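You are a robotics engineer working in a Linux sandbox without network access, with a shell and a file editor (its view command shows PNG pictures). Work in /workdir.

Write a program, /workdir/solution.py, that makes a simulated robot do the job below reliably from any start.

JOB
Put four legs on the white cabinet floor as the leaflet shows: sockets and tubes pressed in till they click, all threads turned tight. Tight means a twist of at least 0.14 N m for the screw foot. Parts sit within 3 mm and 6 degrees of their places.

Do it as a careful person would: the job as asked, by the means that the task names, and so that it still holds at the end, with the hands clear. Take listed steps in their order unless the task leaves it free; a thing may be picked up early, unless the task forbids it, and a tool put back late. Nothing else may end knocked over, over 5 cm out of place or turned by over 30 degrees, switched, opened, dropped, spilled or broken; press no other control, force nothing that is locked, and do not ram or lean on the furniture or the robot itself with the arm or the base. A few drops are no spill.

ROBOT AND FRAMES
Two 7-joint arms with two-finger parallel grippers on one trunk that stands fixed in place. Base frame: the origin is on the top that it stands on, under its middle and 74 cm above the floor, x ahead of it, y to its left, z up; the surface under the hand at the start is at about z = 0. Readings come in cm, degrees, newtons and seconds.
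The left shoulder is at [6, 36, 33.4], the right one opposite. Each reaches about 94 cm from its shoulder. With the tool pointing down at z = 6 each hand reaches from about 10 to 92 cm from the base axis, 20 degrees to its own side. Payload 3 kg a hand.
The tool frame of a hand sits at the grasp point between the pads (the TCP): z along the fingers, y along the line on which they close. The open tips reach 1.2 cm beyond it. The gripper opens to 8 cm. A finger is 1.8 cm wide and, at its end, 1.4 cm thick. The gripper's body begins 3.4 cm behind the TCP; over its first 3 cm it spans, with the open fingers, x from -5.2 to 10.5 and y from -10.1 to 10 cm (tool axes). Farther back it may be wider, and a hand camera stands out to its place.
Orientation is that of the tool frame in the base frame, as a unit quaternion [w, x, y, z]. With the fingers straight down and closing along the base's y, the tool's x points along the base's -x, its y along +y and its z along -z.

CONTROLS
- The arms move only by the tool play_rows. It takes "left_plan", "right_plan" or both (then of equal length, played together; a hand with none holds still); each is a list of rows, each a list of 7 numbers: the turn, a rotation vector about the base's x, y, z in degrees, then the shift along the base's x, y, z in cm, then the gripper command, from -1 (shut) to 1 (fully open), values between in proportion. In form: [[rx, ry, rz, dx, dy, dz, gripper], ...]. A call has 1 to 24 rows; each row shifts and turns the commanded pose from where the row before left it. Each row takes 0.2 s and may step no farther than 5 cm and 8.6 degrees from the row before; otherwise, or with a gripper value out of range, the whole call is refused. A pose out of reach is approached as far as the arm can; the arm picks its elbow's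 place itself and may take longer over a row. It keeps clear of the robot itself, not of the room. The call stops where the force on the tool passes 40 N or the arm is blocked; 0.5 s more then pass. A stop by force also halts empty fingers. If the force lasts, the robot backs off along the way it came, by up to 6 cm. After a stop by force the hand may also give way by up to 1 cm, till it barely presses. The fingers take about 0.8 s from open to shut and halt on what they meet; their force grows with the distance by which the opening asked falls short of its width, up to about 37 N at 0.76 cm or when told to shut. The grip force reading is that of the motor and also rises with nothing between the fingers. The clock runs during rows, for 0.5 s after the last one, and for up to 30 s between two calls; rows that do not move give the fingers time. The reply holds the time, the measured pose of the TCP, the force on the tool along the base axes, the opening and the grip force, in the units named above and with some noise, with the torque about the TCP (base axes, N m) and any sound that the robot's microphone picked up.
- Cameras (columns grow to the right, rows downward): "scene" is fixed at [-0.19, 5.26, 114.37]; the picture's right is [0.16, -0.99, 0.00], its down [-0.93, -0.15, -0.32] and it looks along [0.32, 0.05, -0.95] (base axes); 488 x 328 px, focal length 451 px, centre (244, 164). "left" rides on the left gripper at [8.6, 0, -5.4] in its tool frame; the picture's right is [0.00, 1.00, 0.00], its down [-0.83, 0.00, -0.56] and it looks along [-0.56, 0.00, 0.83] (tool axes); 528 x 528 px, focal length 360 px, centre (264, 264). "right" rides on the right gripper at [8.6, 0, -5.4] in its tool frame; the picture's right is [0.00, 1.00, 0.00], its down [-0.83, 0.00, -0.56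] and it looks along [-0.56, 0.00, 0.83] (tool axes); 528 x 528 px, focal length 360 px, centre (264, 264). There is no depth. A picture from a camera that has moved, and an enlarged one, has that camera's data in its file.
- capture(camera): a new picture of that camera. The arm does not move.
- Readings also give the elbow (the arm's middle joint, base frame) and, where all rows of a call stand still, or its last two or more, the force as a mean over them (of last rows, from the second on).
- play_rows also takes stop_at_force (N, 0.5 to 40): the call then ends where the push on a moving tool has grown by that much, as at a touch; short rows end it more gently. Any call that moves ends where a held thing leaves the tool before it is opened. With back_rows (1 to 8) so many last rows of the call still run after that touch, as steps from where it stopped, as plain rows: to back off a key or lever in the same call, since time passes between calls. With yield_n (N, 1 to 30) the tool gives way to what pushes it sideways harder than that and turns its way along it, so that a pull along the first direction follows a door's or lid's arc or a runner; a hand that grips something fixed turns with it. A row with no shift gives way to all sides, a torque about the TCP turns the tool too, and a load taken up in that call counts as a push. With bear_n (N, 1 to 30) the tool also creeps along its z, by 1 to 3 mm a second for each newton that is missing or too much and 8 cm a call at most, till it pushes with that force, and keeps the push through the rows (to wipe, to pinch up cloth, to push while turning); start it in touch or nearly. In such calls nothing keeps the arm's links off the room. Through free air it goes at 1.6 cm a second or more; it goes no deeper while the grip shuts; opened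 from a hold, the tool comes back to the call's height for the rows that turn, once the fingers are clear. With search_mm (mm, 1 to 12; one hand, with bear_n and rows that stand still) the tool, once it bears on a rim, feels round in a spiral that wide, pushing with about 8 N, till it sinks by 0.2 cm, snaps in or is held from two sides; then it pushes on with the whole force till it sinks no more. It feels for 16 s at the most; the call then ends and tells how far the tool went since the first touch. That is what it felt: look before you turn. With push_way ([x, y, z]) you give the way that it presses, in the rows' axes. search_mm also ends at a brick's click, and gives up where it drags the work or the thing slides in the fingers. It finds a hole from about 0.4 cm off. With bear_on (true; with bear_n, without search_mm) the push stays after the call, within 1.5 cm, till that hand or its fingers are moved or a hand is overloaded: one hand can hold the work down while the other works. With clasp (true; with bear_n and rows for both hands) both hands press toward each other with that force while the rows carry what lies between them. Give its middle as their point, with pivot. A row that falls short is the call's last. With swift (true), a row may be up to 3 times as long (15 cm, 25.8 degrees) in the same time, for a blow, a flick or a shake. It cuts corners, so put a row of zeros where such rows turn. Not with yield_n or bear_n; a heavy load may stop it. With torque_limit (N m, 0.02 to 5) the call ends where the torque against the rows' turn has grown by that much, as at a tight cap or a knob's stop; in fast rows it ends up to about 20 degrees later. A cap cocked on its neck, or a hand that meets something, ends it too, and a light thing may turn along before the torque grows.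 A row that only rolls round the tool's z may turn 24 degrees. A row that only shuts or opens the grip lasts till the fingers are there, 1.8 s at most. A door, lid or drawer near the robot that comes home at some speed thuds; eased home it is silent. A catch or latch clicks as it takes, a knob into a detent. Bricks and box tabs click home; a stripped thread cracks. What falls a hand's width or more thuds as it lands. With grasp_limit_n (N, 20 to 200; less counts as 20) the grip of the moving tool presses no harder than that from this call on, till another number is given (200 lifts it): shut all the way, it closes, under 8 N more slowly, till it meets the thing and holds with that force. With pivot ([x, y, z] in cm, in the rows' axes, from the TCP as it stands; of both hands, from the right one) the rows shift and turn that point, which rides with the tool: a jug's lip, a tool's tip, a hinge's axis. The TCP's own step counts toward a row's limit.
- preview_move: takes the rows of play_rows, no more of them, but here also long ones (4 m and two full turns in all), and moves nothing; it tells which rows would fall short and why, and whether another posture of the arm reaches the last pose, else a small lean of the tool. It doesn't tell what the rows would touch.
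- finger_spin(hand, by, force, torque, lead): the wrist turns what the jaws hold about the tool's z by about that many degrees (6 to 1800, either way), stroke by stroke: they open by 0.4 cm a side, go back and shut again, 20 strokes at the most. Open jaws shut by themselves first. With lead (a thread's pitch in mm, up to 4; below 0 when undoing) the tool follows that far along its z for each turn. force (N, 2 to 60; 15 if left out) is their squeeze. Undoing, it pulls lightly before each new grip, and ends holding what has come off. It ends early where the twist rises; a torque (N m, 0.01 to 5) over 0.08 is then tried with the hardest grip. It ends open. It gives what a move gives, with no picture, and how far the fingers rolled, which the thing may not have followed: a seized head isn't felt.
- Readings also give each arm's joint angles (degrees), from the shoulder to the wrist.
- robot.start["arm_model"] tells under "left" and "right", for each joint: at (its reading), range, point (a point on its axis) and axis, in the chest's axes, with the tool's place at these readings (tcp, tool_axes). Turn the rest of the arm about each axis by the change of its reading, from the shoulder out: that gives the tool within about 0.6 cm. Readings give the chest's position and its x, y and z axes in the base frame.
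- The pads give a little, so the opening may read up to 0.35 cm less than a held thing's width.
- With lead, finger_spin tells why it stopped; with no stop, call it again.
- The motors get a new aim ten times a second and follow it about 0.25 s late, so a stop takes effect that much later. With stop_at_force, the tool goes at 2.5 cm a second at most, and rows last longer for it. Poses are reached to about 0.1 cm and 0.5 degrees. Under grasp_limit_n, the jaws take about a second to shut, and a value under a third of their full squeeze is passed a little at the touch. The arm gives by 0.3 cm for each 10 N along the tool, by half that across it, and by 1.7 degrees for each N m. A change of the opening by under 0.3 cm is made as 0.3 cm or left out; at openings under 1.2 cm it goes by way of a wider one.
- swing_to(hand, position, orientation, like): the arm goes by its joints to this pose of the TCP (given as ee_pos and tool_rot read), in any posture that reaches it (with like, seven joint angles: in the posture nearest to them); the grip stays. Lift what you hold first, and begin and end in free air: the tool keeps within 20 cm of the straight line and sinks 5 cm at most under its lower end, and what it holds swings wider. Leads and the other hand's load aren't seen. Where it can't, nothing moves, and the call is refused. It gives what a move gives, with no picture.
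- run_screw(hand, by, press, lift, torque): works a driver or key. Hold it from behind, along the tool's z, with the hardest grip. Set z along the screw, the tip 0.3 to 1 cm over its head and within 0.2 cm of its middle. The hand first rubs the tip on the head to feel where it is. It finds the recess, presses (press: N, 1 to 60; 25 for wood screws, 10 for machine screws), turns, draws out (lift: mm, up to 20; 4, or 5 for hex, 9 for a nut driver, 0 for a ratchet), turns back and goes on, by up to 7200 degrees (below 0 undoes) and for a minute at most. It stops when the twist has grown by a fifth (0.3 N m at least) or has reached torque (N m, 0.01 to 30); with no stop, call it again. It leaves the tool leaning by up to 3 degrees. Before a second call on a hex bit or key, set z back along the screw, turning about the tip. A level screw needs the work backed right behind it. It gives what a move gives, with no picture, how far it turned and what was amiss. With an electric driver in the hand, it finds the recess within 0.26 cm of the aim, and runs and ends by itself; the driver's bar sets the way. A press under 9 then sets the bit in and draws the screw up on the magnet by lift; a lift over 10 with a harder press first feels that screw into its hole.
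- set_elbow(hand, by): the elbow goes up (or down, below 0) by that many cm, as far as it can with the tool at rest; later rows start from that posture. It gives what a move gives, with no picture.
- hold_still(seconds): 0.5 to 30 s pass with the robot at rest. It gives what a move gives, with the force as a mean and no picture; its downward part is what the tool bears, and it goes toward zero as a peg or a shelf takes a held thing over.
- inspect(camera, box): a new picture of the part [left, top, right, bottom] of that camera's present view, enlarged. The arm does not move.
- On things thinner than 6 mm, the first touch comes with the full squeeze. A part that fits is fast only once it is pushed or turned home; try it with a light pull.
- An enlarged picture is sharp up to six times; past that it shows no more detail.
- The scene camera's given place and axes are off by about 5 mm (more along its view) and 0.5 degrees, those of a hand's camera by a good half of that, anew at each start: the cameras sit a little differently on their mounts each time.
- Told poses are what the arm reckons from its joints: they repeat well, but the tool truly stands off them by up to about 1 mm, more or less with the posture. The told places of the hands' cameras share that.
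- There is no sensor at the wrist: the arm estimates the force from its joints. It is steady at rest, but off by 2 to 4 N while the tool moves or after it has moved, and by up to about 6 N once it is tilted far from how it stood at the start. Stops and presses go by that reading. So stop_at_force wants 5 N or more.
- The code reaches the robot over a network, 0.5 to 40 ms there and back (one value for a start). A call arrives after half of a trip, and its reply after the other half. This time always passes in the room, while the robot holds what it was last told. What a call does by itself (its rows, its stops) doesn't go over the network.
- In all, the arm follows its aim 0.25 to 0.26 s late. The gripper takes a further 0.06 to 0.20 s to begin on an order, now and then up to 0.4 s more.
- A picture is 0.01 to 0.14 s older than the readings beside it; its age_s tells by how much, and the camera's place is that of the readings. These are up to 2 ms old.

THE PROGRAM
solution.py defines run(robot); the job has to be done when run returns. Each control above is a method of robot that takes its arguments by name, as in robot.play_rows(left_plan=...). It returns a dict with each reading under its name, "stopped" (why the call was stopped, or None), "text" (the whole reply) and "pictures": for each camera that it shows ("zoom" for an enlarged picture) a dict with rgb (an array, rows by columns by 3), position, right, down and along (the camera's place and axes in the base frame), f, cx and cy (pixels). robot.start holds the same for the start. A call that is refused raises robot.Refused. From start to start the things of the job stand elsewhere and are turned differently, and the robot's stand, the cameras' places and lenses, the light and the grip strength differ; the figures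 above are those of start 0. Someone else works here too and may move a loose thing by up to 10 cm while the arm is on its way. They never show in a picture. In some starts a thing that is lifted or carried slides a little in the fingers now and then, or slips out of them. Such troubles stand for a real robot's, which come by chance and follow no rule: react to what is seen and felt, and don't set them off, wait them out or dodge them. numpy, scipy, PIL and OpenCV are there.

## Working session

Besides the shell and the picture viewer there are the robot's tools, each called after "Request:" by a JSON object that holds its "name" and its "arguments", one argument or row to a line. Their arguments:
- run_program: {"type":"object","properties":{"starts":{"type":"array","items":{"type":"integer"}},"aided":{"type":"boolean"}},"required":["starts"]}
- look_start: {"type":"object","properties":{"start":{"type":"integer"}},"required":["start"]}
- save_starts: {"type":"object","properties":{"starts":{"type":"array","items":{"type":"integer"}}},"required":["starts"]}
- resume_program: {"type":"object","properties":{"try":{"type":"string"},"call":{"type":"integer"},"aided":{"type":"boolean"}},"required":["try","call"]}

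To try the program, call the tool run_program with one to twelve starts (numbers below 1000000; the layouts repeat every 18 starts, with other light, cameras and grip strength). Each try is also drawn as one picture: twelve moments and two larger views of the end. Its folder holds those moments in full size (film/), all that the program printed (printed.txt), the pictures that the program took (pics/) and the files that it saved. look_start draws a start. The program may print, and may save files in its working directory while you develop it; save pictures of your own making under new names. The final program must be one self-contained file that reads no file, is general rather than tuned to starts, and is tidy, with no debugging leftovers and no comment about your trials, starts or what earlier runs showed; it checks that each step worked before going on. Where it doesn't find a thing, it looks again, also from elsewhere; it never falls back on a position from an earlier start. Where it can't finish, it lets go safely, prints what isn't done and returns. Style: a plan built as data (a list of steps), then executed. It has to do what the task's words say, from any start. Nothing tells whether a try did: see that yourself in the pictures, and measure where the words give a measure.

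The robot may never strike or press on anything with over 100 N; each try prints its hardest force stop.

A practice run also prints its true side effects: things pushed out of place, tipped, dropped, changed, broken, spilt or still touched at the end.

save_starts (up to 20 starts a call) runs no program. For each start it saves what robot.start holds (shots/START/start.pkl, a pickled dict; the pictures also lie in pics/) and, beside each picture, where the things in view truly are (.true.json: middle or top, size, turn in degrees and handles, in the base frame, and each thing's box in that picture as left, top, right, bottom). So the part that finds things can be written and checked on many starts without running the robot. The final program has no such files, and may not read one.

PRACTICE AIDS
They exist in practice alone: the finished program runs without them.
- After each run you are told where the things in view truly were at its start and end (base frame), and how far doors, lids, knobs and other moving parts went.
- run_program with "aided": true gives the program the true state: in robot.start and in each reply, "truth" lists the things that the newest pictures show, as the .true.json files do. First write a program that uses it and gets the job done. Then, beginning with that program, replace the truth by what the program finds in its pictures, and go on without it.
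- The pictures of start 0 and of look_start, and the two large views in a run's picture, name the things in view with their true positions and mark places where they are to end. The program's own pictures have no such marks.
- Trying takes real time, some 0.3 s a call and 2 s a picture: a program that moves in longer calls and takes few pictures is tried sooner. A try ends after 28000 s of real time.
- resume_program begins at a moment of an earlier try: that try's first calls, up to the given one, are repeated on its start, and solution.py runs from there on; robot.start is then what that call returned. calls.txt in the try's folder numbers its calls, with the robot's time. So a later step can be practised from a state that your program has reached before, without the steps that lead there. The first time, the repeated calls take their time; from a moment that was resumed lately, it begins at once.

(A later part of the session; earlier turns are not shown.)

```bash
cd /workdir && sed -n 195,256p runs/033_start203/calls.txt | tr '\n' ';'; echo; ls runs/033_start203/pics | grep png | tr '\n' ' ' | head -c 3000; cat runs/033_start203/pics/256_*.json
```

```text
195 317.7 s swing_to;196 318.7 s hold_still;197 318.7 s capture;198 320.8 s swing_to;199 321.8 s hold_still;200 321.8 s capture;201 323.1 s swing_to;202 324.1 s hold_still;203 324.1 s capture;204 326.5 s swing_to;205 327.5 s hold_still;206 327.5 s capture;207 330.1 s swing_to;208 332.2 s swing_to;209 333.2 s hold_still;210 333.2 s capture;211 335.5 s swing_to;212 336.5 s hold_still;213 336.5 s capture;214 338.5 s swing_to;215 339.5 s hold_still;216 339.6 s capture;217 342.1 s swing_to;218 343.1 s hold_still;219 343.1 s capture;220 344.5 s swing_to;221 345.5 s hold_still;222 345.6 s capture;223 347.1 s swing_to;224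 348.1 s hold_still;225 348.1 s capture;226 355.2 s swing_to;227 356.2 s hold_still;228 356.2 s capture;229 358.6 s swing_to;230 359.6 s hold_still;231 359.6 s capture;232 361.1 s swing_to;233 362.1 s hold_still;234 362.1 s capture;235 363.5 s swing_to;236 364.5 s hold_still;237 364.5 s capture;238 366.4 s swing_to;239 367.4 s hold_still;240 367.4 s capture;241 369.3 s swing_to;242 370.3 s hold_still;243 370.3 s capture;244 372.7 s swing_to;245 375.6 s swing_to;246 376.6 s hold_still;247 376.6 s capture;248 378.2 s swing_to;249 379.2 s hold_still;250 379.2 s capture;251 381.1 s swing_to;252 382.1 s hold_still;253 382.2 s capture;254 383.9 s swing_to;255 384.9 s hold_still;256 384.9 s capture;
000_left.png 000_right.png 000_scene.png 007_left.png 011_left.png 014_left.png 018_left.png 021_left.png 025_left.png 028_left.png 032_left.png 035_left.png 039_left.png 045_right.png 048_right.png 052_right.png 055_right.png 059_right.png 062_right.png 066_right.png 069_right.png 073_right.png 077_right.png 080_right.png 085_right.png 095_right.png 098_right.png 116_left.png 119_left.png 128_left.png 138_left.png 141_left.png 158_right.png 161_right.png 167_right.png 179_right.png 183_right.png 199_left.png 204_left.png 208_left.png 223_left.png 226_left.png 229_left.png 232_left.png 235_left.png 238_left.png 243_right.png 246_right.png 249_right.png 252_right.png 255_right.png 259_right.png 262_right.png 265_right.png 268_right.png 271_right.png 275_right.png 278_right.png 282_left.png 285_left.png 288_left.png 291_left.png 295_left.png 298_left.png 301_left.png 304_left.png 307_left.png 311_left.png 314_left.png 317_left.png 321_right.png 324_right.png 327_right.png 331_right.png 334_right.png 337_right.png 340_right.png 343_right.png 347_right.png 350_right.png 353_right.png 356_right.png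 360_left.png 363_left.png 366_left.png 369_left.png 373_left.png 376_left.png 379_left.png 382_left.png 385_left.png 388_left.png 391_left.png 395_left.png 399_right.png 402_right.png 405_right.png 408_right.png 411_right.png 414_right.png 418_right.png 421_right.png 424_right.png 427_right.png 430_right.png 433_right.png 437_left.png 440_left.png 443_left.png 447_left.png 450_left.png 453_left.png 456_left.png 459_left.png 462_left.png 465_left.png 468_left.png 472_left.png 476_right.png 479_right.png 482_right.png 485_right.png 488_right.png 491_right.png 494_right.png 498_right.png 501_right.png 504_right.png 507_right.png 510_right.png 514_left.png 517_left.png 520_left.png 523_left.png 526_left.png 529_left.png 533_left.png 536_left.png 539_left.png 542_left.png 545_left.png 548_left.png 552_right.png 555_right.png 558_right.png 561_right.png 564_right.png 568_right.png 571_right.png 574_right.png 577_right.png 580_right.png 583_right.png 586_right.png 590_left.png 593_left.png 596_left.png 599_left.png 603_left.png 606_left.png 609_left.png 612_left.png 615_left.png 618_left.png 621_left.png 624_left.png 628_right.png 631_right.png 634_right.png 638_right.png 641_right.png 644_right.png 647_right.png 650_right.png 653_right.png 656_right.png 659_right.png 662_right.png 666_left.png 669_left.png 672_left.png 676_left.png 679_left.png 682_left.png 685_left.png 688_left.png 691_left.png 694_left.png 697_left.png 700_left.png 704_right.png 707_right.png 710_right.png 714_right.png 717_right.png 720_right.png 723_right.png 726_right.png 729_right.png 732_right.png 735_right.png 738_right.png 742_left.png 745_left.png 748_left.png 751_left.png 754_left.png 758_left.png 761_left.png 764_left.png 767_left.png 770_left.png 773_left.png 776_left.png 780_right.png 783_right.png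 786_right.png 789_right.png 792_right.png 795_right.png 799_right.png 802_right.png 8cat: 'runs/033_start203/pics/256_*.json': No such file or directory
```

```bash
cd /workdir && cat > mont.py <<'E'
import sys, cv2, numpy as np, glob
run=sys.argv[1]; cols=int(sys.argv[2]); w=int(sys.argv[3])
ims=[]
for n in sys.argv[4:]:
    f=glob.glob(f'runs/{run}/pics/{int(n):03d}_*.png')[0]
    im=cv2.resize(cv2.imread(f),(w,w),interpolation=cv2.INTER_AREA)
    cv2.putText(im,f.split('/')[-1][:-4],(4,16),0,0.55,(0,255,255),2); ims.append(im)
while len(ims)%cols: ims.append(0*ims[0])
cv2.imwrite('pics/m1.png',np.vstack([np.hstack(ims[i:i+cols]) for i in range(0,len(ims),cols)]))
E
python mont.py 033_start203 4 400 199 204 208 223 226 229 232 235 238 243 246 249 252 255 259 262; sed -n 165,196p runs/033_start203/calls.txt | tr '\n' ';'
```

```text
165 266.8 s swing_to;166 268.2 s swing_to;167 270.2 s swing_to;168 272.1 s swing_to;169 273.1 s hold_still;170 273.2 s capture;171 278.1 s swing_to;172 280.0 s swing_to;173 281.0 s hold_still;174 281.0 s capture;175 286.4 s swing_to;176 287.6 s play_rows;177 288.6 s hold_still;178 288.6 s capture;179 290.1 s play_rows;180 291.0 s play_rows;181 294.0 s play_rows;182 295.6 s play_rows;183 298.9 s play_rows;184 300.2 s swing_to;185 303.0 s swing_to;186 305.0 s swing_to;187 307.7 s swing_to;188 309.4 s swing_to;189 311.3 s swing_to;190 312.3 s hold_still;191 312.3 s capture;192 314.4 s swing_to;193 315.4 s hold_still;194 315.4 s capture;195 317.7 s swing_to;196 318.7 s hold_still;
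```

View /workdir/pics/m1.png

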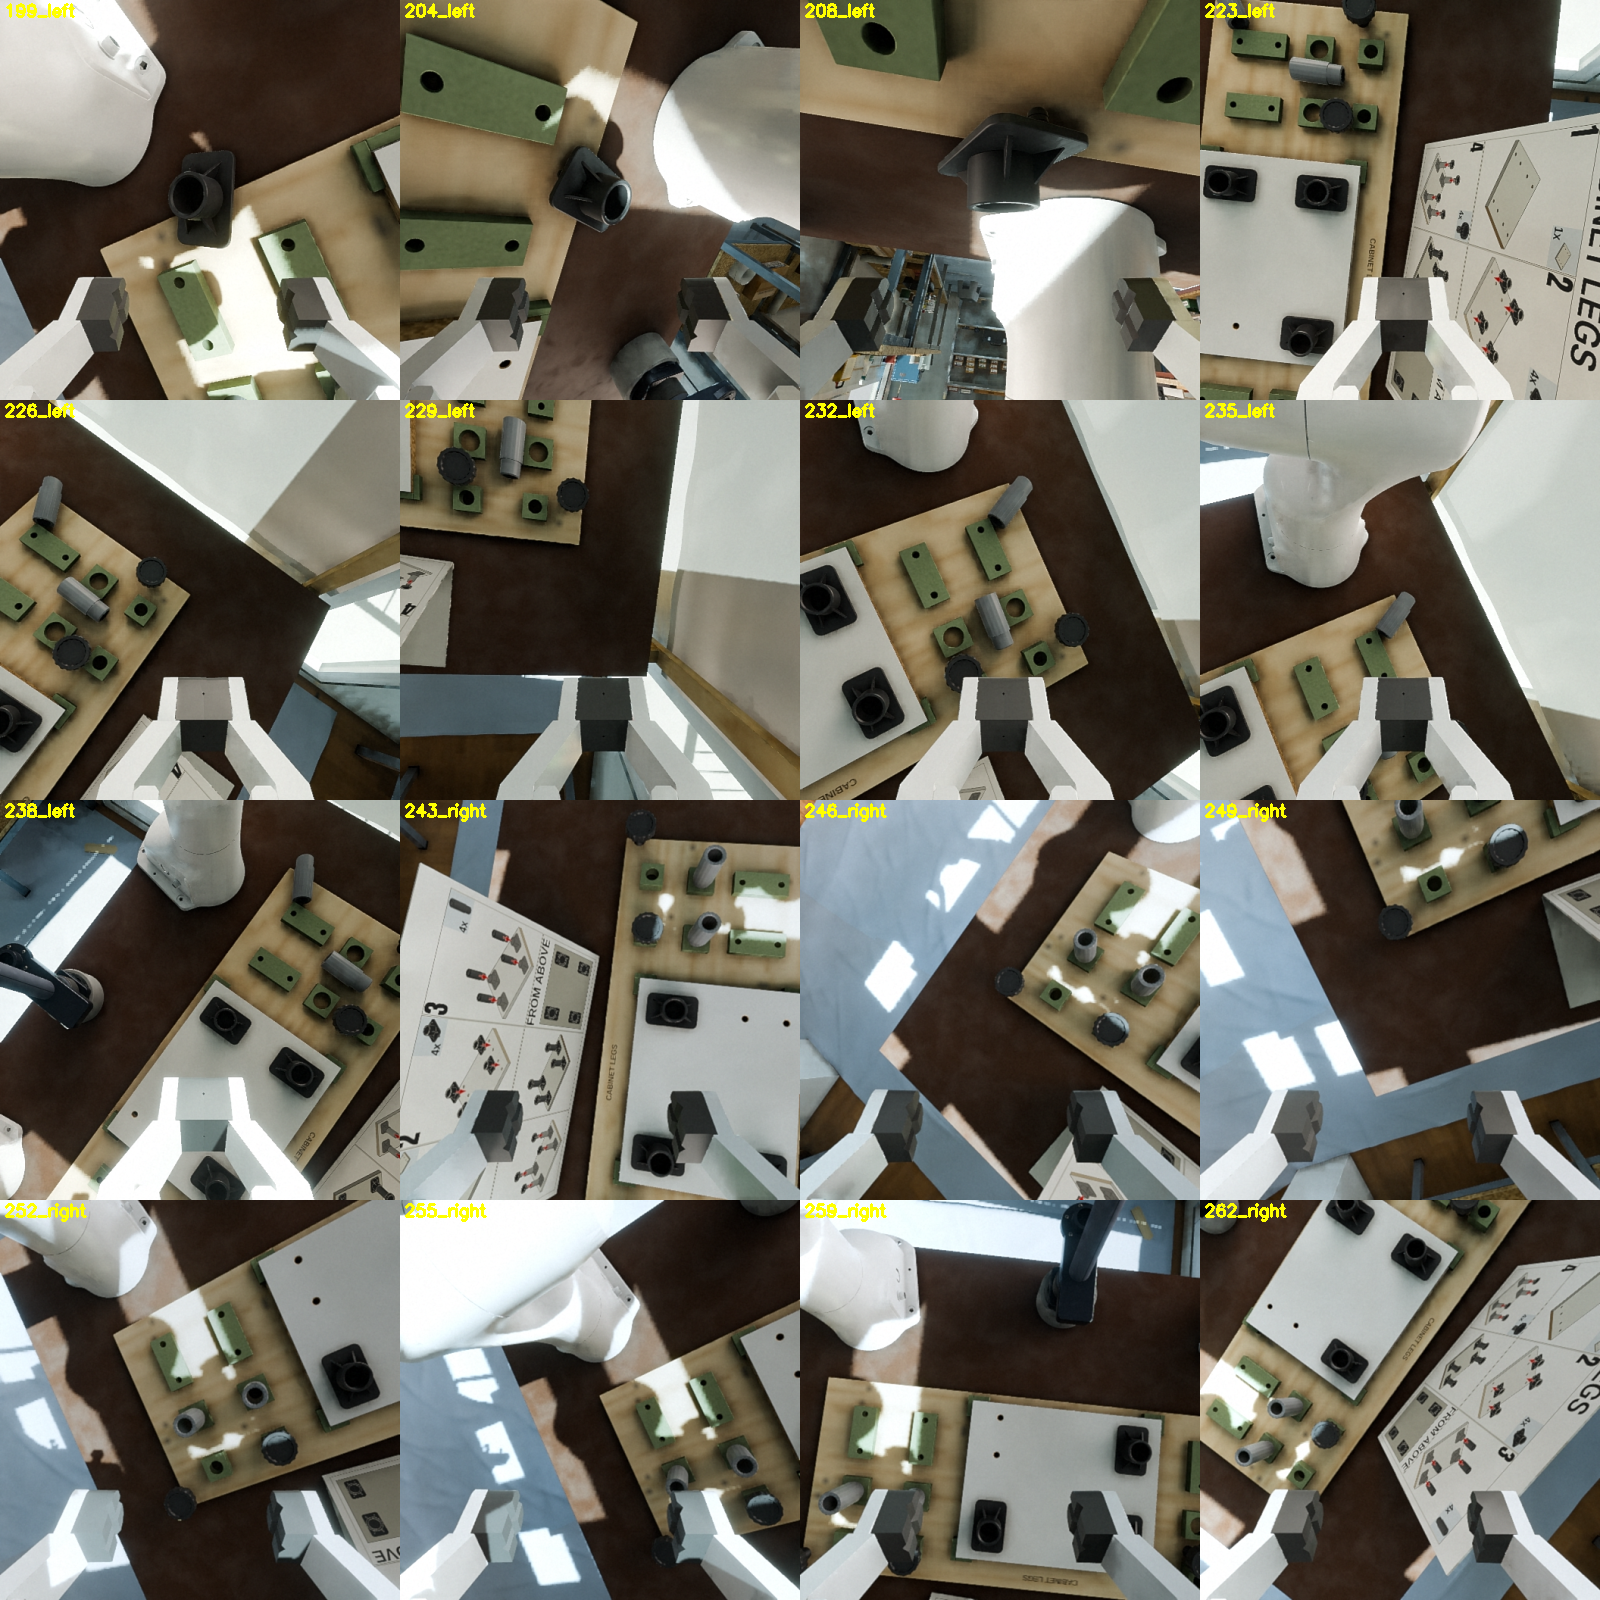

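```bash
cd /workdir && cp solution.py solution_033.py && cp -r src src_033 && cat > solution.py <<'E'
def run(robot):
    s = robot.start
    print(s['text'])
    for t in s.get('truth', []): print(t)
E
cat src/d_arm.py
```

```text
class Arm:
    """One arm with its hand and camera: its latest readings and its plain moves."""

    def __init__(self, robot, name, sounds):
        self.robot, self.name, self.sounds = robot, name, sounds
        self.chain = Chain(robot.start['arm_model'][name], np.array(robot.start['chest position']))
        self.base = base_solids(self.chain.shoulder)
        self.camera_error = np.eye(4)
        self.white = None       # the colour that its camera gives to the floor
        self.grip = 1.0
        self.load = None        # the part in the fingers
        self.hold = None        # its pose in the tool frame
        self.gripped = None     # the same as it was grasped, or as it was after its last slide
        self.trail = []         # postures that it has swung through
        self.refused = []       # postures that it would not swing to
        self.read(robot.start)

    def read(self, reply):
        w, x, y, z = reply[self.name + '_tool_rot']
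        self.tool = pose(reply[self.name + '_ee_pos'], Rotation.from_quat([x, y, z, w]).as_matrix())
        self.joints = np.array(reply[self.name + '_joint angles'])
        self.opening = reply[self.name + '_opening']
        lines = reply.get('text', '').splitlines()
        self.sounds.extend(line for line in lines if line.startswith('heard'))
        if self.load:
            self.load.pose = self.tool @ self.hold
        return reply

    def call(self, control, **arguments):
        try:
            return self.read(getattr(self.robot, control)(**arguments))
        except self.robot.Refused as refusal:
            raise Setback(f'the {self.name} arm refused to move: {refusal}') from None

    def play(self, steps, **options):
        """Play rows of a turn and a shift each; tell why they stopped, if they did."""
        rows = [[*map(float, step), float(self.grip)] for step in steps]
        for first in range(0, len(rows), 24):
            options[self.name + '_plan'] = rows[first:first + 24]
            stopped = self.call('play_rows', **options)['stopped']
            if stopped:
                return stopped
        return None

    def move(self, goal, pace=2.0, stop_at_force=15):
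        """Go straight to a pose, by so many cm a row, unless something is in the way."""
        shift, rotation = difference(self.tool, goal)
        count = int(max(length(shift) / pace, length(rotation) / 6)) + 1
        step = np.concatenate([rotation, shift]) / count
        return self.play([step] * count, stop_at_force=stop_at_force)

    def is_at(self, goal, within=0.4):
        shift, rotation = difference(self.tool, goal)
        return length(shift) < within and length(rotation) < 8 * within

    def settle_at(self, goal, within=0.04):
        """Work off what friction in the joints has left of a move."""
        for _ in range(3):
            if self.is_at(goal, within) or self.move(goal):
                break

    def open_to(self, width):
        self.grip = np.clip(width / 4 - 1, -1, 1)
        self.play(np.zeros((1, 6)))

    def swing(self, joints):
        """Go to a posture by the joints, unless the arm refuses that way."""
        goal = self.chain.forward(joints)[0]
        x, y, z, w = Rotation.from_matrix(goal[:3, :3]).as_quat().tolist()
        try:
            reply = self.robot.swing_to(hand=self.name, position=goal[:3, 3].tolist(),
                                        orientation=[w, x, y, z], like=joints.tolist())
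        except self.robot.Refused:
            return False
        self.trail.append(self.joints)
        self.read(reply)
        self.check_load()
        if not self.is_at(goal, 1.5):
            raise Setback(f'the {self.name} arm was stopped on its way: {reply["stopped"]}')
        return True

    def hop_to(self, posture):
        """Swing along a line in joint space, in hops that bulge too little for the arm to seek
        its own way. The answer tells whether the arm has kept to that line up to its end."""
        for _ in range(20):
            line = np.linspace(self.joints, posture, 25)
            places = self.chain.forward(line)[0][:, :3, 3]
            ends = [end for end in (24, 18, 13, 9, 6, 3) if is_direct(places[:end + 1])] or [1]
            reach = next((end for end in ends if self.swing(line[end])), None)
            if not reach or self.chain.apart(self.joints, line[reach]) > 9:
                self.refused.append(line[reach or ends[-1]])
                break
            if reach == 24:
                return True
        return False

    def check_load(self):
        if self.load and self.opening < EMPTY_OPENING:
            lost, self.load = self.load, None
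            raise Setback(f'the {lost.kind.name} slipped out of the fingers')

    def hand_points(self):
        """Points on the hand and on its load, in the tool frame."""
        load = [place_points(self.hold, self.load.kind.points)] if self.load else []
        return np.concatenate([PALM, finger_points(self.opening), *load])

    def bulk(self, joints):
        """Centres and radii of balls that cover the links and the hand."""
        tool, centres, radii = self.chain.balls(joints)
        return (np.concatenate([centres, place_points(tool, HAND_BALLS[:, :3])]),
                np.concatenate([radii, HAND_BALLS[:, 3]]))


# --------------------------------------------------------------------------------------------
# Moving without touching anything
# --------------------------------------------------------------------------------------------

# The arms stay over the bench, under the head of the post, and do not reach round behind it.
BOUNDS = [box((-200, 200), (-200, -88), (0, 200)), box((100, 200), (-200, 200), (0, 200)),
          box((-200, -38), (-200, 200), (0, 200)), box((-200, 5), (-10, 10), (75, 200)),
          box((-200, -10), (-1, 1), (0, 200))]
TRAVEL_MARGIN = 2.0
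CRAMPED_STRETCH = np.array([14.0, 150.0])   # within it the hand, and the body, regain the margin
WAYS_OUT = 4 * unit(np.array([way for way in itertools.product((-1, 0, 1), repeat=3) if any(way)]))
PARKED = np.array([0.0, -32, 0, 105, 0, 75, 0])


class Workspace:
    """All that stands on the table, and the ways through it."""

    def __init__(self, robot):
        self.sounds = []        # what has been heard during the present step
        self.arms = [Arm(robot, name, self.sounds) for name in ('left', 'right')]
        self.floor = None       # the floor's pose, once it has been found
        self.bench = TABLE
        self.furniture = []     # floor, board, holders and leaflet
        self.leaflet = []
        self.screen = None      # it stands along the bench's left edge
        self.parts = []
        self.misses = []        # tool poses at which a grasp has failed
        self.random = np.random.default_rng(0)

    def other(self, arm):
        return self.arms[arm is self.arms[0]]

    def loose(self, kinds=KINDS):
        return [part for part in self.parts if part.kind in kinds and not part.fitted]

    def things(self, but=None):
        loads = [but] + [arm.load for arm in self.arms]
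        return self.furniture + [solid for part in self.parts if part not in loads
                                 for solid in part.solids()]

    def obstacles(self, but=None):
        bases = [solid for arm in self.arms for solid in arm.base]
        return [TABLE, self.screen, *BOUNDS, *CAMERA_POST, *bases, *self.things(but)]

    def body_room(self, arm, joints, other_joints=PARKED):
        """How much more room the links have, and the hand beside the robot, than they need.

        The robot's own guard stops an arm a few cm short of either arm.
        """
        other = self.other(arm)
        tool, centres, radii = arm.chain.balls(joints)
        hand, other_arm = place_points(tool, HAND_OUTLINE), other.bulk(other_joints)
        (links, sizes), (wrist, girths), trunk, limb = (
            (centres[..., span, :], radii[span])
            for span in (Chain.MOVING, Chain.WRIST, Chain.TRUNK, Chain.LIMB))
        gaps = [clearance(self.obstacles(), links, reach=10) - sizes - 1,
                clearance(CAMERA_POST, links, reach=11) - sizes - 2,
                clearance(arm.base + other.base, links, reach=12) - sizes - 3.2,
                clearance(arm.base, hand, reach=6) - 3,
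                clearance(other.base, hand, reach=7) - 4.4,
                ball_gaps(links, *other_arm) - sizes - 3.2,
                ball_gaps(hand, *other_arm) - 4.6,
                ball_gaps(hand, *limb) - 4,
                ball_gaps(wrist, *trunk) - girths - 3.2]
        if arm.refused:
            gaps.append(np.abs(joints[..., None, :] - arm.refused).max(-1) / 4 - 2)
        return np.min([gap.min(-1) for gap in gaps], axis=0)

    def travel_room(self, arm, joints):
        """The spare room of the hand and of the body, for swinging through each posture."""
        hand = place_points(arm.chain.forward(joints)[0], arm.hand_points())
        return np.stack([clearance(self.obstacles(), hand).min(-1) - TRAVEL_MARGIN,
                         self.body_room(arm, joints, self.other(arm).joints)], -1)

    @staticmethod
    def strain(arm, joints):
        """A cost for postures near a joint's end, stretched, bent back, wrung or low."""
        tight = np.maximum(0, 1 - arm.chain.margin(joints) / 25)
        _, lean, upper_twist, bend, lower_twist, wrist, _ = np.moveaxis(joints, -1, 0)
        elbow_height = arm.chain.forward(joints)[1][..., 3, 2]
        beyond = [(55 - bend) / 12, (-45 - lean) / 8, (np.abs(upper_twist) - 85) / 20,
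                  (np.abs(lower_twist) - 110) / 30, -wrist / 20, (50 - elbow_height) / 25]
        return 3 * np.sum(tight ** 2, -1) + np.maximum(beyond, 0).sum(0)

    def best_posture(self, arm, tools, costs=0.0, onward=()):
        """The cheapest way to reach one of the tool poses and to go straight on from there.

        Each entry of `onward` holds, for each tool pose, a pose to go to from it. The answer
        is the cost, the index of the pose, and the postures at it and at each onward pose.
        """
        if not len(tools):
            return None
        joints, which = arm.chain.postures(tools, step=8.0 if len(tools) < 30 else 16.0)
        away = np.abs(joints - arm.joints)
        total = (np.broadcast_to(costs, len(tools))[which] + self.strain(arm, joints)
                 + (away.max(1) + away.mean(1)) / 250)
        order = np.argsort(total)[:640]
        for batch in np.split(order, [40, 160]):
            room = self.body_room(arm, joints[batch]) if len(batch) else batch
            batch, room = batch[room > 0][:40], room[room > 0][:40]
            if not len(batch):
                continue
            stops, cost = [joints[batch]], total[batch]
            for goals in onward:
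                path, miss = arm.chain.follow(stops[0], goals[which[batch]])
                fine = (miss < 0.1) & (arm.chain.margin(path).min((1, 2)) > 4)
                on_the_way = self.body_room(arm, path[:, 1::2]).min(1)
                room = np.minimum(room, np.where(fine, on_the_way, -1))
                cost = cost + (self.strain(arm, path).max(1) / 2
                               + np.abs(path[:, -1] - stops[0]).max(1) / 60)
                stops.append(path[:, -1])
            cost = np.where(room > 0, cost + np.maximum(0, 2 - room) / 1.5, np.inf)
            best = np.argmin(cost)
            if np.isfinite(cost[best]):
                return cost[best], which[batch[best]], [stop[best] for stop in stops]
        return None

    def explore(self, arm, ends, is_free):
        """Grow a tree of free moves from each end; give the postures by which they join."""
        trees = [[[end]] for end in ends]
        for attempt in range(1200):
            trees.reverse()
            target = ends[attempt // 2 % 2] + self.random.normal(size=7) * (25 + attempt / 10)
            target = np.clip(target, arm.chain.low + 5, arm.chain.high - 5)
            branches = []
            for tree in trees:
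                nearest = tree[np.argmin(cdist([target], [branch[-1] for branch in tree]))]
                stretch = free_stretch(nearest[-1], target, is_free)
                if len(stretch) < 3:
                    break
                if branches and np.array_equal(stretch[-1], target):
                    return np.array(branches[0][1:] + nearest[1:])
                target = stretch[min(len(stretch) - 2, 20)]
                tree.append(nearest + [target])
                branches.append(tree[-1])
        return np.zeros((0, 7))

    def route(self, arm, goal):
        """Postures that lead to the goal: straight, over the top, or wherever there is a way."""
        chain, ends = arm.chain, np.array([arm.joints, goal])
        tools, room = chain.forward(ends)[0], self.travel_room(arm, ends)

        def is_free(joints, leeway=0.2):
            """Close to an end that is cramped itself, less room than the margin will do."""
            away = cdist(chain.forward(joints)[0][:, :3, 3], tools[:, :3, 3])
            nearness = np.maximum(0, 1 - away[..., None] / CRAMPED_STRETCH)
            least = (np.minimum(0, room - leeway) * nearness).min(1)
            return np.all(self.travel_room(arm, joints) >= least, axis=1)

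        raised = [chain.follow(ends, shifted(tools, rise * UP))[0][:, -1] for rise in (6, 14, 26)]
        nodes = np.clip(np.vstack(raised + arm.trail[-8:]), chain.low + 5, chain.high - 5)
        nodes = np.concatenate([ends, nodes[is_free(nodes)]])
        for _ in range(3):
            way = shortest_way(chain, nodes, is_free)
            if way is not None:
                return way
            more = self.explore(arm, ends, functools.partial(is_free, leeway=0.05))
            nodes = np.concatenate([nodes, more])
        arm.refused.append(goal)
        raise Setback(f'no free way was found for the {arm.name} arm')

    def ease(self, arm):
        """While the arm is too cramped to swing, shift the hand toward where it has more room."""
        for _ in range(4):
            now = self.travel_room(arm, arm.joints)
            if now[1] > -0.2:
                break
            goals = shifted(arm.tool, WAYS_OUT)
            path, miss = arm.chain.follow(np.tile(arm.joints, (len(goals), 1)), goals)
            hand, body = self.travel_room(arm, path).T
            fine = ((miss < 0.1) & (arm.chain.margin(path[:, -1]).min(1) > 2)
                    & (hand.min(0) > min(0, now[0] - 0.2)) & (body[-1] > now[1]))
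            if not fine.any():
                break
            arm.move(goals[np.argmax(np.where(fine, body[-1], -np.inf))])

    def travel(self, arm, goal):
        """Swing to a posture, by another way if the arm refuses one."""
        if goal is not PARKED:
            self.park(self.other(arm))
        for _ in range(4):
            self.ease(arm)
            if all(arm.hop_to(posture) for posture in self.route(arm, goal)):
                return
        raise Setback(f'the {arm.name} arm refused the ways that were planned')

    def aim_camera(self, arm, eyes, target, costs=0.0, rolls=np.arange(0.0, 360, 30)):
        """Bring the hand's camera to one of some places, looking at the target, if it can be."""
        upright = frame_from(target - eyes, X + 0.1 * Y)[:, None, :, [1, 2, 0]]
        tools = pose(eyes[:, None], upright @ turn(UP, rolls)) @ np.linalg.inv(CAMERA_MOUNT)
        costs = np.repeat(np.broadcast_to(costs, len(eyes)), len(rolls))
        tools = tools.reshape(-1, 4, 4)
        free = clearance(self.obstacles(), place_points(tools, arm.hand_points())).min(1) > 3
        found = self.best_posture(arm, tools[free], costs[free])
        if found:
            self.travel(arm, found[2][0])
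        return bool(found)

    def park(self, arm):
        """Hold the hand high up at the arm's own side, where it waits while the other works."""
        if np.abs(arm.joints - PARKED).max() > 10:
            self.travel(arm, PARKED)


def screen_at(y):
    return box((-200, 200), (y, 200), (0, 200))


def free_stretch(start, end, is_free):
    """The postures from a start toward an end, as far as they are free."""
    line = np.linspace(start, end, int(np.abs(end - start).max() / 2) + 3)
    return line[:np.argmin(np.append(is_free(line), False))]


def shortest_way(chain, nodes, is_free):
    """The shortest free path from the first posture to the second by way of the others."""
    places = chain.forward(nodes)[0][:, :3, 3]
    lengths, free = cdist(nodes, nodes) + 2 * cdist(places, places) + 25, set()
    while True:
        distance, before = dijkstra(lengths, indices=0, return_predecessors=True)
        if np.isinf(distance[1]):
            return None
        path = [1]
        while path[0]:
            path.insert(0, before[path[0]])
        for a, b in set(zip(path, path[1:])) - free:
            if not np.array_equal(free_stretch(nodes[a], nodes[b], is_free)[-1:], nodes[[b]]):
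                lengths[a, b] = lengths[b, a] = 0
                break
            free.add((a, b))
        else:
            return nodes[path[1:]]


def is_direct(places):
    chord = np.linspace(places[0], places[-1], len(places))
    return (length(places - chord).max() < 12
            and places[:, 2].min() > min(places[0, 2], places[-1, 2]) - 3)
```

Request:
{"name": "resume_program", "arguments": {
  "try": "033_start203",
  "call": 187,
  "aided": true
}}

```text
start 203: the program ran to its end; ended at 308 s after 0 calls; force stops 0; side effects: none; picture: runs/034_start203/film.png
truly, at the start (base frame, cm): leg socket middle [28.0, 26.5, 3.8], turned -90.0 degrees; leg socket middle [29.8, 44.9, 2.8], turned 6.0 degrees; leg socket middle [18.4, -27.6, 2.8], turned -112.0 degrees; leg socket middle [28.6, -40.3, 2.8], turned 39.0 degrees; leg tube middle [38.5, 33.0, 3.2], turned 87.0 degrees; leg tube middle [22.6, 43.2, 3.2], turned 30.0 degrees; leg tube middle [38.0, -22.5, 5.6], turned -90.0 degrees; leg tube middle [38.0, -33.0, 5.6], turned -90.0 degrees; screw foot middle [44.5, 42.9, 3.8], turned -77.0 degrees; screw foot middle [46.7, -22.5, 3.8], turned -90.0 degrees; screw foot middle [49.6, -40.4, 3.8], turned -13.0 degrees; leg leaflet middle [65.5, 2.1, 13.3], turned -93.0 degrees; cabinet floor middle [33.7, 2.0, 2.4], turned -90.0 degrees; leg kit board middle [35.5, 2.0, 1.8], turned -90.0 degrees
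truly, at the end (base frame, cm): leg socket middle [41.2, -9.5, 4.3], turned -90.0 degrees; leg socket middle [41.2, 13.5, 4.3], turned 90.0 degrees; leg tube middle [22.6, 43.2, 3.2], turned 30.0 degrees; leg tube middle [38.0, -22.5, 5.6], turned -90.0 degrees; leg tube middle [38.0, -33.0, 5.6], turned -90.0 degrees; screw foot middle [42.8, 25.6, 3.8], turned -162.0 degrees; screw foot middle [46.7, -22.5, 3.8], turned -90.0 degrees; screw foot middle [49.6, -40.4, 3.8], turned -13.0 degrees; leg leaflet middle [65.5, 2.1, 13.3], turned -93.0 degrees
time: 307.7
left_ee_pos: [63.18, 36.1, 27.43]
left_tool_rot: [0.03, 0.512, 0.824, -0.242]
left_ft_force: [1.3, 0.5, 0.7]
left_wrist_torque: [-0.12, 0.16, 0.04]
left_opening: 0.0
left_grasp_force: 31.3
left_joint angles: [-0.7, 15.9, -7.5, 105.7, 26.2, 76.3, -82.2]
left_elbow: [22.5, 37.31, 61.49]
right_ee_pos: [49.02, -35.95, 70.76]
right_tool_rot: [0.275, 0.001, 0.962, 0.0]
right_ft_force: [-0.6, -0.1, -0.3]
right_wrist_torque: [0.03, -0.25, 0.26]
right_opening: 5.45
right_grasp_force: 0.0
right_joint angles: [-1.1, -32.0, 0.7, 105.0, 0.6, 75.1, -0.2]
right_elbow: [-3.71, -35.7, 64.6]
chest position: [0.01, -0.0, 33.39]
chest axes: [[1.0, 0.0, -0.0003], [0.0, 1.0, -0.0001], [0.0003, 0.0001, 1.0]]
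heard: thud
stopped (left hand): the held thing left the tool; the commanded pose is now the measured one
{'name': 'leg socket', 'centre': [41.2, -9.5, 4.3], 'size': [5.2, 8.2, 4.2], 'yaw': -90.0, 'tilt': 0, 'foot_top_z': [2.3, 6.4]}
{'name': 'leg socket', 'centre': [41.2, 13.5, 4.3], 'size': [5.2, 8.2, 4.2], 'yaw': 90.0, 'tilt': 0, 'foot_top_z': [2.3, 6.4]}
{'name': 'leg socket', 'centre': [56.7, 58.6, 2.6], 'size': [5.2, 8.2, 4.2], 'yaw': 7.0, 'tilt': 8, 'foot_top_z': [0.0, 5.3]}
{'name': 'leg socket', 'centre': [26.2, 13.5, 4.3], 'size': [5.2, 8.2, 4.2], 'yaw': 90.0, 'tilt': 0, 'foot_top_z': [2.3, 6.4]}
{'name': 'leg tube', 'centre': [38.5, 33.0, 3.2], 'size': [3.4, 3.4, 8.2], 'yaw': 87.0, 'tilt': 90, 'foot_top_z': [0.9, 5.6]}
{'name': 'leg tube', 'centre': [22.6, 43.2, 3.2], 'size': [3.4, 3.4, 8.2], 'yaw': 30.0, 'tilt': 90, 'foot_top_z': [1.0, 5.4]}
{'name': 'leg tube', 'centre': [38.0, -22.5, 5.6], 'size': [3.4, 3.4, 8.2], 'yaw': -90.0, 'tilt': 0, 'foot_top_z': [1.5, 9.7]}
{'name': 'leg tube', 'centre': [38.0, -33.0, 5.6], 'size': [3.4, 3.4, 8.2], 'yaw': -90.0, 'tilt': 0, 'foot_top_z': [1.5, 9.7]}
{'name': 'screw foot', 'centre': [44.5, 42.9, 3.8], 'size': [5.2, 5.2, 4.6], 'yaw': -77.0, 'tilt': 0, 'foot_top_z': [1.5, 6.1]}
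{'name': 'screw foot', 'centre': [46.7, -22.5, 3.8], 'size': [5.2, 5.2, 4.6], 'yaw': -90.0, 'tilt': 0, 'foot_top_z': [1.5, 6.1]}
{'name': 'screw foot', 'centre': [49.6, -40.4, 3.8], 'size': [5.2, 5.2, 4.6], 'yaw': -13.0, 'tilt': 0, 'foot_top_z': [1.5, 6.1]}
{'name': 'leg leaflet', 'centre': [65.5, 2.1, 13.3], 'size': [42.0, 19.3, 26.5], 'yaw': -93.0, 'tilt': 0, 'foot_top_z': [0.0, 26.5]}
```

Request:
{"name": "resume_program", "arguments": {
  "try": "033_start203",
  "call": 197,
  "aided": true
}}

```text
start 203: the program ran to its end; ended at 320 s after 0 calls; force stops 0; side effects: plinth socket3 is still touched; picture: runs/035_start203/film.png
truly, at the start (base frame, cm): leg socket middle [28.0, 26.5, 3.8], turned -90.0 degrees; leg socket middle [29.8, 44.9, 2.8], turned 6.0 degrees; leg socket middle [18.4, -27.6, 2.8], turned -112.0 degrees; leg socket middle [28.6, -40.3, 2.8], turned 39.0 degrees; leg tube middle [38.5, 33.0, 3.2], turned 87.0 degrees; leg tube middle [22.6, 43.2, 3.2], turned 30.0 degrees; leg tube middle [38.0, -22.5, 5.6], turned -90.0 degrees; leg tube middle [38.0, -33.0, 5.6], turned -90.0 degrees; screw foot middle [44.5, 42.9, 3.8], turned -77.0 degrees; screw foot middle [46.7, -22.5, 3.8], turned -90.0 degrees; screw foot middle [49.6, -40.4, 3.8], turned -13.0 degrees; leg leaflet middle [65.5, 2.1, 13.3], turned -93.0 degrees; cabinet floor middle [33.7, 2.0, 2.4], turned -90.0 degrees; leg kit board middle [35.5, 2.0, 1.8], turned -90.0 degrees
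truly, at the end (base frame, cm): leg socket middle [41.2, -9.5, 4.3], turned -90.0 degrees; leg socket middle [41.2, 13.5, 4.3], turned 90.0 degrees; leg socket middle [57.5, 41.8, 43.1], turned 86.0 degrees; leg tube middle [38.5, 33.0, 3.2], turned 87.0 degrees; leg tube middle [22.6, 43.2, 3.2], turned 30.0 degrees; leg tube middle [38.0, -22.5, 5.6], turned -90.0 degrees; leg tube middle [38.0, -33.0, 5.6], turned -90.0 degrees; screw foot middle [42.8, 25.6, 3.8], turned -162.0 degrees; screw foot middle [44.5, 42.9, 3.8], turned -77.0 degrees; screw foot middle [46.7, -22.5, 3.8], turned -90.0 degrees; screw foot middle [49.6, -40.4, 3.8], turned -13.0 degrees
taken
{'name': 'leg socket', 'centre': [41.2, -9.5, 4.3], 'size': [5.2, 8.2, 4.2], 'yaw': -90.0, 'tilt': 0, 'foot_top_z': [2.3, 6.4]}
{'name': 'leg socket', 'centre': [41.2, 13.5, 4.3], 'size': [5.2, 8.2, 4.2], 'yaw': 90.0, 'tilt': 0, 'foot_top_z': [2.3, 6.4]}
{'name': 'leg socket', 'centre': [57.5, 41.8, 43.1], 'size': [5.2, 8.2, 4.2], 'yaw': 86.0, 'tilt': 68, 'foot_top_z': [38.1, 48.2]}
{'name': 'leg tube', 'centre': [38.5, 33.0, 3.2], 'size': [3.4, 3.4, 8.2], 'yaw': 87.0, 'tilt': 90, 'foot_top_z': [0.9, 5.6]}
{'name': 'leg tube', 'centre': [22.6, 43.2, 3.2], 'size': [3.4, 3.4, 8.2], 'yaw': 30.0, 'tilt': 90, 'foot_top_z': [1.0, 5.4]}
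{'name': 'leg tube', 'centre': [38.0, -22.5, 5.6], 'size': [3.4, 3.4, 8.2], 'yaw': -90.0, 'tilt': 0, 'foot_top_z': [1.5, 9.7]}
{'name': 'leg tube', 'centre': [38.0, -33.0, 5.6], 'size': [3.4, 3.4, 8.2], 'yaw': -90.0, 'tilt': 0, 'foot_top_z': [1.5, 9.7]}
{'name': 'screw foot', 'centre': [42.8, 25.6, 3.8], 'size': [5.2, 5.2, 4.6], 'yaw': -162.0, 'tilt': 0, 'foot_top_z': [1.5, 6.1]}
{'name': 'screw foot', 'centre': [44.5, 42.9, 3.8], 'size': [5.2, 5.2, 4.6], 'yaw': -77.0, 'tilt': 0, 'foot_top_z': [1.5, 6.1]}
{'name': 'screw foot', 'centre': [46.7, -22.5, 3.8], 'size': [5.2, 5.2, 4.6], 'yaw': -90.0, 'tilt': 0, 'foot_top_z': [1.5, 6.1]}
{'name': 'screw foot', 'centre': [49.6, -40.4, 3.8], 'size': [5.2, 5.2, 4.6], 'yaw': -13.0, 'tilt': 0, 'foot_top_z': [1.5, 6.1]}
```

```bash
cd /workdir && cat src/g_grasps.py
```

```text
# --------------------------------------------------------------------------------------------
# Choosing how to take a part and how to put it down
# --------------------------------------------------------------------------------------------

STAND_OFF = 7.0     # the hand comes and goes along its fingers from this far
LIFT = 7.0
SHOVE = 7.0
LET_GO = 1.6        # how much wider than a part the fingers open to let it go
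LEAST_ROOM, AMPLE_ROOM = 0.15, 0.8
SPINS = np.arange(0.0, 360, 15)


@dataclass
class Grasp:
    """One way for an arm to take a part."""
    arm: Arm
    part: Part
    tool: np.ndarray        # the tool's pose in the part's frame as the fingers shut
    hold: np.ndarray        # the part's pose in the tool frame once they have shut
    width: float
    opening: float
    posture: np.ndarray     # the joints at the stand-off
    cost: float
    fitting: bool           # the part can go straight to its place; else it is laid down anew
    stroke: np.ndarray = None   # if the fingers are shut, the shift by which they shove the part


def backed_off(tools, distance):
    return shifted(tools, -distance * tools[..., :3, 2])


def hand_room(solids, tools, openings):
    """Room round the fingers at each tool pose; the palm is to keep further off than they."""
    room, openings = np.full(len(tools), AMPLE_ROOM), np.broadcast_to(openings, len(tools))
    if len(tools):
        room = clearance(solids, place_points(tools, finger_points(openings)), reach=2).min(-1)
    free = room > 0
    if free.any():
        palm = clearance(solids, place_points(tools[free], PALM), reach=3).min(-1)
        room[free] = np.minimum(room[free], palm / 1.5 - 0.2)
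    return room


def slant_cost(directions):
    return (angle_between(directions, -UP) / 55) ** 2


def approach_cost(solids, tools, openings):
    """A cost for coming in to each tool pose at a slant or through a tight gap."""
    openings, room = np.broadcast_to(openings, len(tools)), np.full(len(tools), AMPLE_ROOM)
    for back, spare in ((0, 0), (1.2, 0), (2.6, 0), (4.5, 0), (STAND_OFF, 0.7)):
        free = room > LEAST_ROOM
        gaps = hand_room(solids, backed_off(tools[free], back), openings[free])
        room[free] = np.minimum(room[free], gaps - spare)
    cost = 6 * (AMPLE_ROOM - room) ** 2 + slant_cost(tools[:, :3, 2])
    return np.where(room > LEAST_ROOM, cost, np.inf)


def repeat_cost(space, tools):
    """A cost for tool poses that have been tried in vain before."""
    return sum(3 * (np.linalg.norm((tools - miss)[:, :3] * [4, 0, 4, 1], axis=(1, 2)) < 2.5)
               for miss in space.misses)


@functools.cache
def grips_on(kind):
    """Tool poses in a part's frame that put the pads on either side of its axis, or on its ends.

    With each come the hold that it gives, its width and cost, and a number that it shares
    with the grips that give the same hold. Where there is no room to reach well past the axis,
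    the ends of the pads will do.
    """
    found = []
    for (width, x, z, cost), (short, extra), pitch in itertools.product(
            kind.grips, ((0, 0), (0.5, 1.5), (0.9, 5)), np.arange(-165.0, 181, 15)):
        if short and not 40 < abs(pitch) < 140:
            continue
        rotations = tool_rotation(SPINS, pitch)
        tools = pose((x, 0, z) - (PAD_MIDDLE + short) * rotations[..., 2], rotations)
        first = len(found)
        for tool in tools[hand_room(kind.solids + kind.ribs, tools, width + 0.3) > 0.1]:
            hold = np.linalg.inv(tools[0] if kind.round else tool)
            found.append((tool, hold, width, cost + extra, first if kind.round else len(found)))
    for (width, z, radius), roll in itertools.product(kind.pinches, (90.0, -90.0)):
        rotations = tool_rotation(SPINS, 0.0, roll)
        tools = pose(z * UP - (PAD_MIDDLE + radius) * rotations[..., 2], rotations)
        for tool in tools[hand_room(kind.solids + kind.ribs, tools, width + 0.3) > 0.1]:
            found.append((tool, np.linalg.inv(tool), width, 3, len(found)))
    return [np.array(column) for column in zip(*found)]


def spun_level(part):
    """A round part's pose, turned about its own axis till its y lies level."""
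    axis = part.pose[:3, 2]
    return pose(part.middle, frame_from(axis, X if abs(axis[2]) > 0.98 else UP)[:, [1, 2, 0]])


def homes(space, kind, leg):
    """The poses in which a part sits right in a leg."""
    return space.floor @ pose(leg + kind.seat * UP, turn(UP, SPINS if kind.round else [0.0, 180.0]))


def open_spots(space, arm, part):
    """A few level spots with room round them, well in from the bench's edges, and their costs."""
    board = space.furniture[1]
    spots = level_grid((15, 80), (-70, 70), -3, 3).reshape(-1, 3)
    from_edge, inland = board.distance(spots), -space.bench.distance(spots - 20 * UP)
    spots[:, 2] = np.where(from_edge < 0, BOARD_HEIGHT, 0)
    others = [solid for solid in space.obstacles(but=part) if solid not in (TABLE, board)]
    room = clearance(others, spots + UP, reach=12)
    reach = length((spots - arm.chain.shoulder)[:, :2])
    costs = (np.abs(reach - 52) / 15 + (12 - room) / 4 + np.maximum(0, 8 - from_edge) / 8
             + length(spots - part.middle) / 80 + space.random.random(len(spots)) / 3)
    costs[(np.abs(from_edge) < 4.5) | (room < 5.5) | (inland < 10)] = np.inf
    chosen = []
    while len(chosen) < 3 and np.isfinite(costs.min()):
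        chosen.append((spots[np.argmin(costs)], costs.min()))
        costs[length(spots - chosen[-1][0]) < 8] = np.inf
    return chosen


def resting_places(space, arm, part):
    """Poses for laying a part down in the open, and their costs.

    It is best laid as nearly upright as may be, with room for a hand beyond its top.
    """
    kind, poses, costs = part.kind, [], []
    for (spot, cost), tilt in itertools.product(open_spots(space, arm, part), kind.rests[:-1]):
        for yaw, way in itertools.product(SPINS[::2], (1, -1) if tilt else (1,)):
            rotation = turn(UP, yaw) @ turn(Y if kind.round else X, way * tilt)
            poses.append(pose(spot - (kind.points @ rotation[2]).min() * UP, rotation))
            costs.append(cost + tilt / 30)
    poses = np.reshape(poses, (-1, 4, 4))
    beyond = poses[:, :3, 3] + 14 * (poses[:, :3, 2] + UP)
    return poses, costs + (12 - clearance(space.obstacles(but=part), beyond, reach=12)) / 4


def plan_release(space, arm, part, hold, width, targets, costs=0.0):
    """The best way to bring a held part down onto one of some poses and to draw back from it.

    The answer is the cost, that pose, and the joints for waiting above it; or None.
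    """
    tools = targets @ np.linalg.inv(hold)
    steep = tools[:, 2, 2] < 0.1
    costs = np.broadcast_to(costs, len(tools))[steep]
    targets, tools, solids = targets[steep], tools[steep], space.obstacles(but=part)
    costs = costs + approach_cost(solids, tools, width + LET_GO)
    above = shifted(tools, (part.kind.entry + 3.5) * UP)
    free = np.isfinite(costs)
    free[free] = hand_room(solids, above[free], width) > 1
    found = space.best_posture(arm, above[free], costs[free],
                               [tools[free], backed_off(tools[free], STAND_OFF)])
    return found and (found[0], targets[free][found[1]], found[2][0])


def release_estimate(kind, holds, targets, costs):
    """For each hold, about what it costs to put the part down with the palm above the ground."""
    costs = np.broadcast_to(costs, len(targets))
    order = np.argsort(costs)
    order = order[np.unique(np.round(targets[order, 2, :3], 2) + 0.0, axis=0, return_index=True)[1]]
    tools = pose(rotation=targets[order, None, :3, :3]) @ np.linalg.inv(holds)
    ground = (targets[order, 2, :3] @ kind.points.T).min(1)
    heights = (tools[..., 2, :3] @ PALM[::2].T).min(-1) + tools[..., 2, 3] - ground[:, None]
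    total = slant_cost(tools[..., :3, 2]) + costs[order, None]
    return total.min(0, where=(heights > 0.5) & (tools[..., 2, 2] < 0.1), initial=np.inf)


def plan_grasp(space, arm, part, targets, target_costs=0.0, skews=(0,), fitting=True):
    """The best grasp by which an arm can take a part and bring it to one of some poses, or None.

    A skewed grasp meets a lying tube askew and lets the fingers turn it square as they shut.
    For fitting, the fingers have to be clear of the end that goes in.
    """
    if part.kind.round:
        part.pose = spun_level(part)
    grips, holds, widths, costs, rows = grips_on(part.kind)
    onward = release_estimate(part.kind, holds, targets, target_costs)
    usable = np.isfinite(onward) & (grips[:, :3, 2] @ part.pose[2, :3] < -0.2)
    if fitting:
        usable &= (widths == part.kind.grips[0][0]) & (costs < 5)
    which, skew, spare = combine(np.flatnonzero(usable), skews, [2.2, 1.0])
    tools, angle = part.pose @ grips[which], np.radians(np.abs(skew))
    tools[:, :3, :3] = turn(UP, skew) @ tools[:, :3, :3]
    openings = np.minimum((widths[which] + 1.8 * np.sin(angle)) / np.cos(angle) + spare, 8)
    total = (costs[which] + onward[which] + np.abs(skew) / 10
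             + approach_cost(space.obstacles(), tools, openings) + repeat_cost(space, tools))
    free = np.isfinite(total)
    lifted = shifted(tools[free], LIFT / 2 * UP)
    room = hand_room(space.obstacles(but=part), lifted, widths[which[free]])
    total[free] += np.where(room > 0.3, 0, np.inf)
    best, tried = None, 0
    while tried < (4 if best else 24) and np.isfinite(total).any():
        tried += 1
        free = np.argsort(total)[:min(120, np.isfinite(total).sum())]
        found = space.best_posture(arm, backed_off(tools[free], STAND_OFF), total[free],
                                   [tools[free], shifted(tools[free], LIFT * UP)])
        if not found:
            total[free] = np.inf
            continue
        index = free[found[1]]
        grip = which[index]
        total[rows[which] == rows[grip]] = np.inf
        release = plan_release(space, arm, part, holds[grip], widths[grip], targets, target_costs)
        cost = found[0] - onward[grip] + release[0] if release else np.inf
        if cost < (best.cost if best else np.inf):
            best = Grasp(arm, part, np.linalg.inv(part.pose) @ tools[index], holds[grip],
                         widths[grip], openings[index], found[2][0], cost, fitting)
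    return best


def ways_into_the_open(space, part):
    """Level directions in which a part can slide to more room, their costs, and the ground's z."""
    points = place_points(part.pose, np.concatenate(
        [part.kind.points * [1, 1, share] for share in (1, 0.3, -0.3)]))
    ground, ways = points[:, 2].min(), turn(UP, SPINS) @ X
    others = [solid for solid in space.obstacles(but=part) if solid.high[2] > ground + 0.5]
    strokes = ways * np.linspace(0, SHOVE, 8)[:, None, None]
    gaps = clearance(others, points + strokes[:, :, None]).min(2)
    ends = part.middle + strokes[[0, -1]]
    before, after = clearance(others, ends, reach=5) + clearance(others, ends + 10 * UP, reach=14)
    rolls_off = np.maximum(0, 5 + space.bench.distance(part.middle + 25 * ways - 20 * UP))
    good = (gaps.min(0) > np.minimum(gaps[0], 0) - 0.15) & (after > before)
    return ways[good], (14 - after / 2 + rolls_off / 2)[good], ground


def plan_shove(space, arm, part):
    """The best way for an arm to push a part into the open with its fingers shut, or None."""
    ways, costs, ground = ways_into_the_open(space, part)
    if not len(ways):
        return None
    which, aside, height, yaw, pitch = combine(
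        np.argsort(costs)[:10], (-2.5, 0, 2.5), (1.7, 2.6, 3.4), SPINS[::2], (-20.0, 0, 25, 45, 60))
    ways, tips = ways[which], finger_points(0.0)[::2]
    tools = pose(part.middle * [1, 1, 0] + aside[:, None] * np.cross(UP, ways) - 9 * ways
                 + (ground + height)[:, None] * UP, tool_rotation(yaw, pitch))
    for _ in range(6):
        gaps = clearance(part.solids(), place_points(tools, tips)).min(1)
        tools = shifted(tools, (gaps[:, None] - 0.4) * ways)
    meets = clearance(part.solids(), place_points(shifted(tools, 2 * ways), tips)).min(1) < -0.35
    tools, strokes = tools[meets], SHOVE * ways[meets]
    total = ((costs[which] + np.abs(aside) / 2)[meets]
             + approach_cost(space.obstacles(), tools, 0.0) + repeat_cost(space, tools))
    for share in (0.15, 0.35, 0.65, 1):
        free = np.isfinite(total)
        under_way = shifted(tools, share * strokes)[free]
        total[free] += approach_cost(space.obstacles(but=part), under_way, 0.0) / 4
    free = np.argsort(total)[:min(400, np.isfinite(total).sum())]
    tools, strokes, ends = tools[free], strokes[free], shifted(tools, strokes)[free]
    found = space.best_posture(arm, backed_off(tools, STAND_OFF), total[free],
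                               [tools, ends, backed_off(ends, STAND_OFF)])
    return found and Grasp(arm, part, np.linalg.inv(part.pose) @ tools[found[1]], None, 0.0, 0.0,
                           found[2][0], found[0], False, strokes[found[1]])
```

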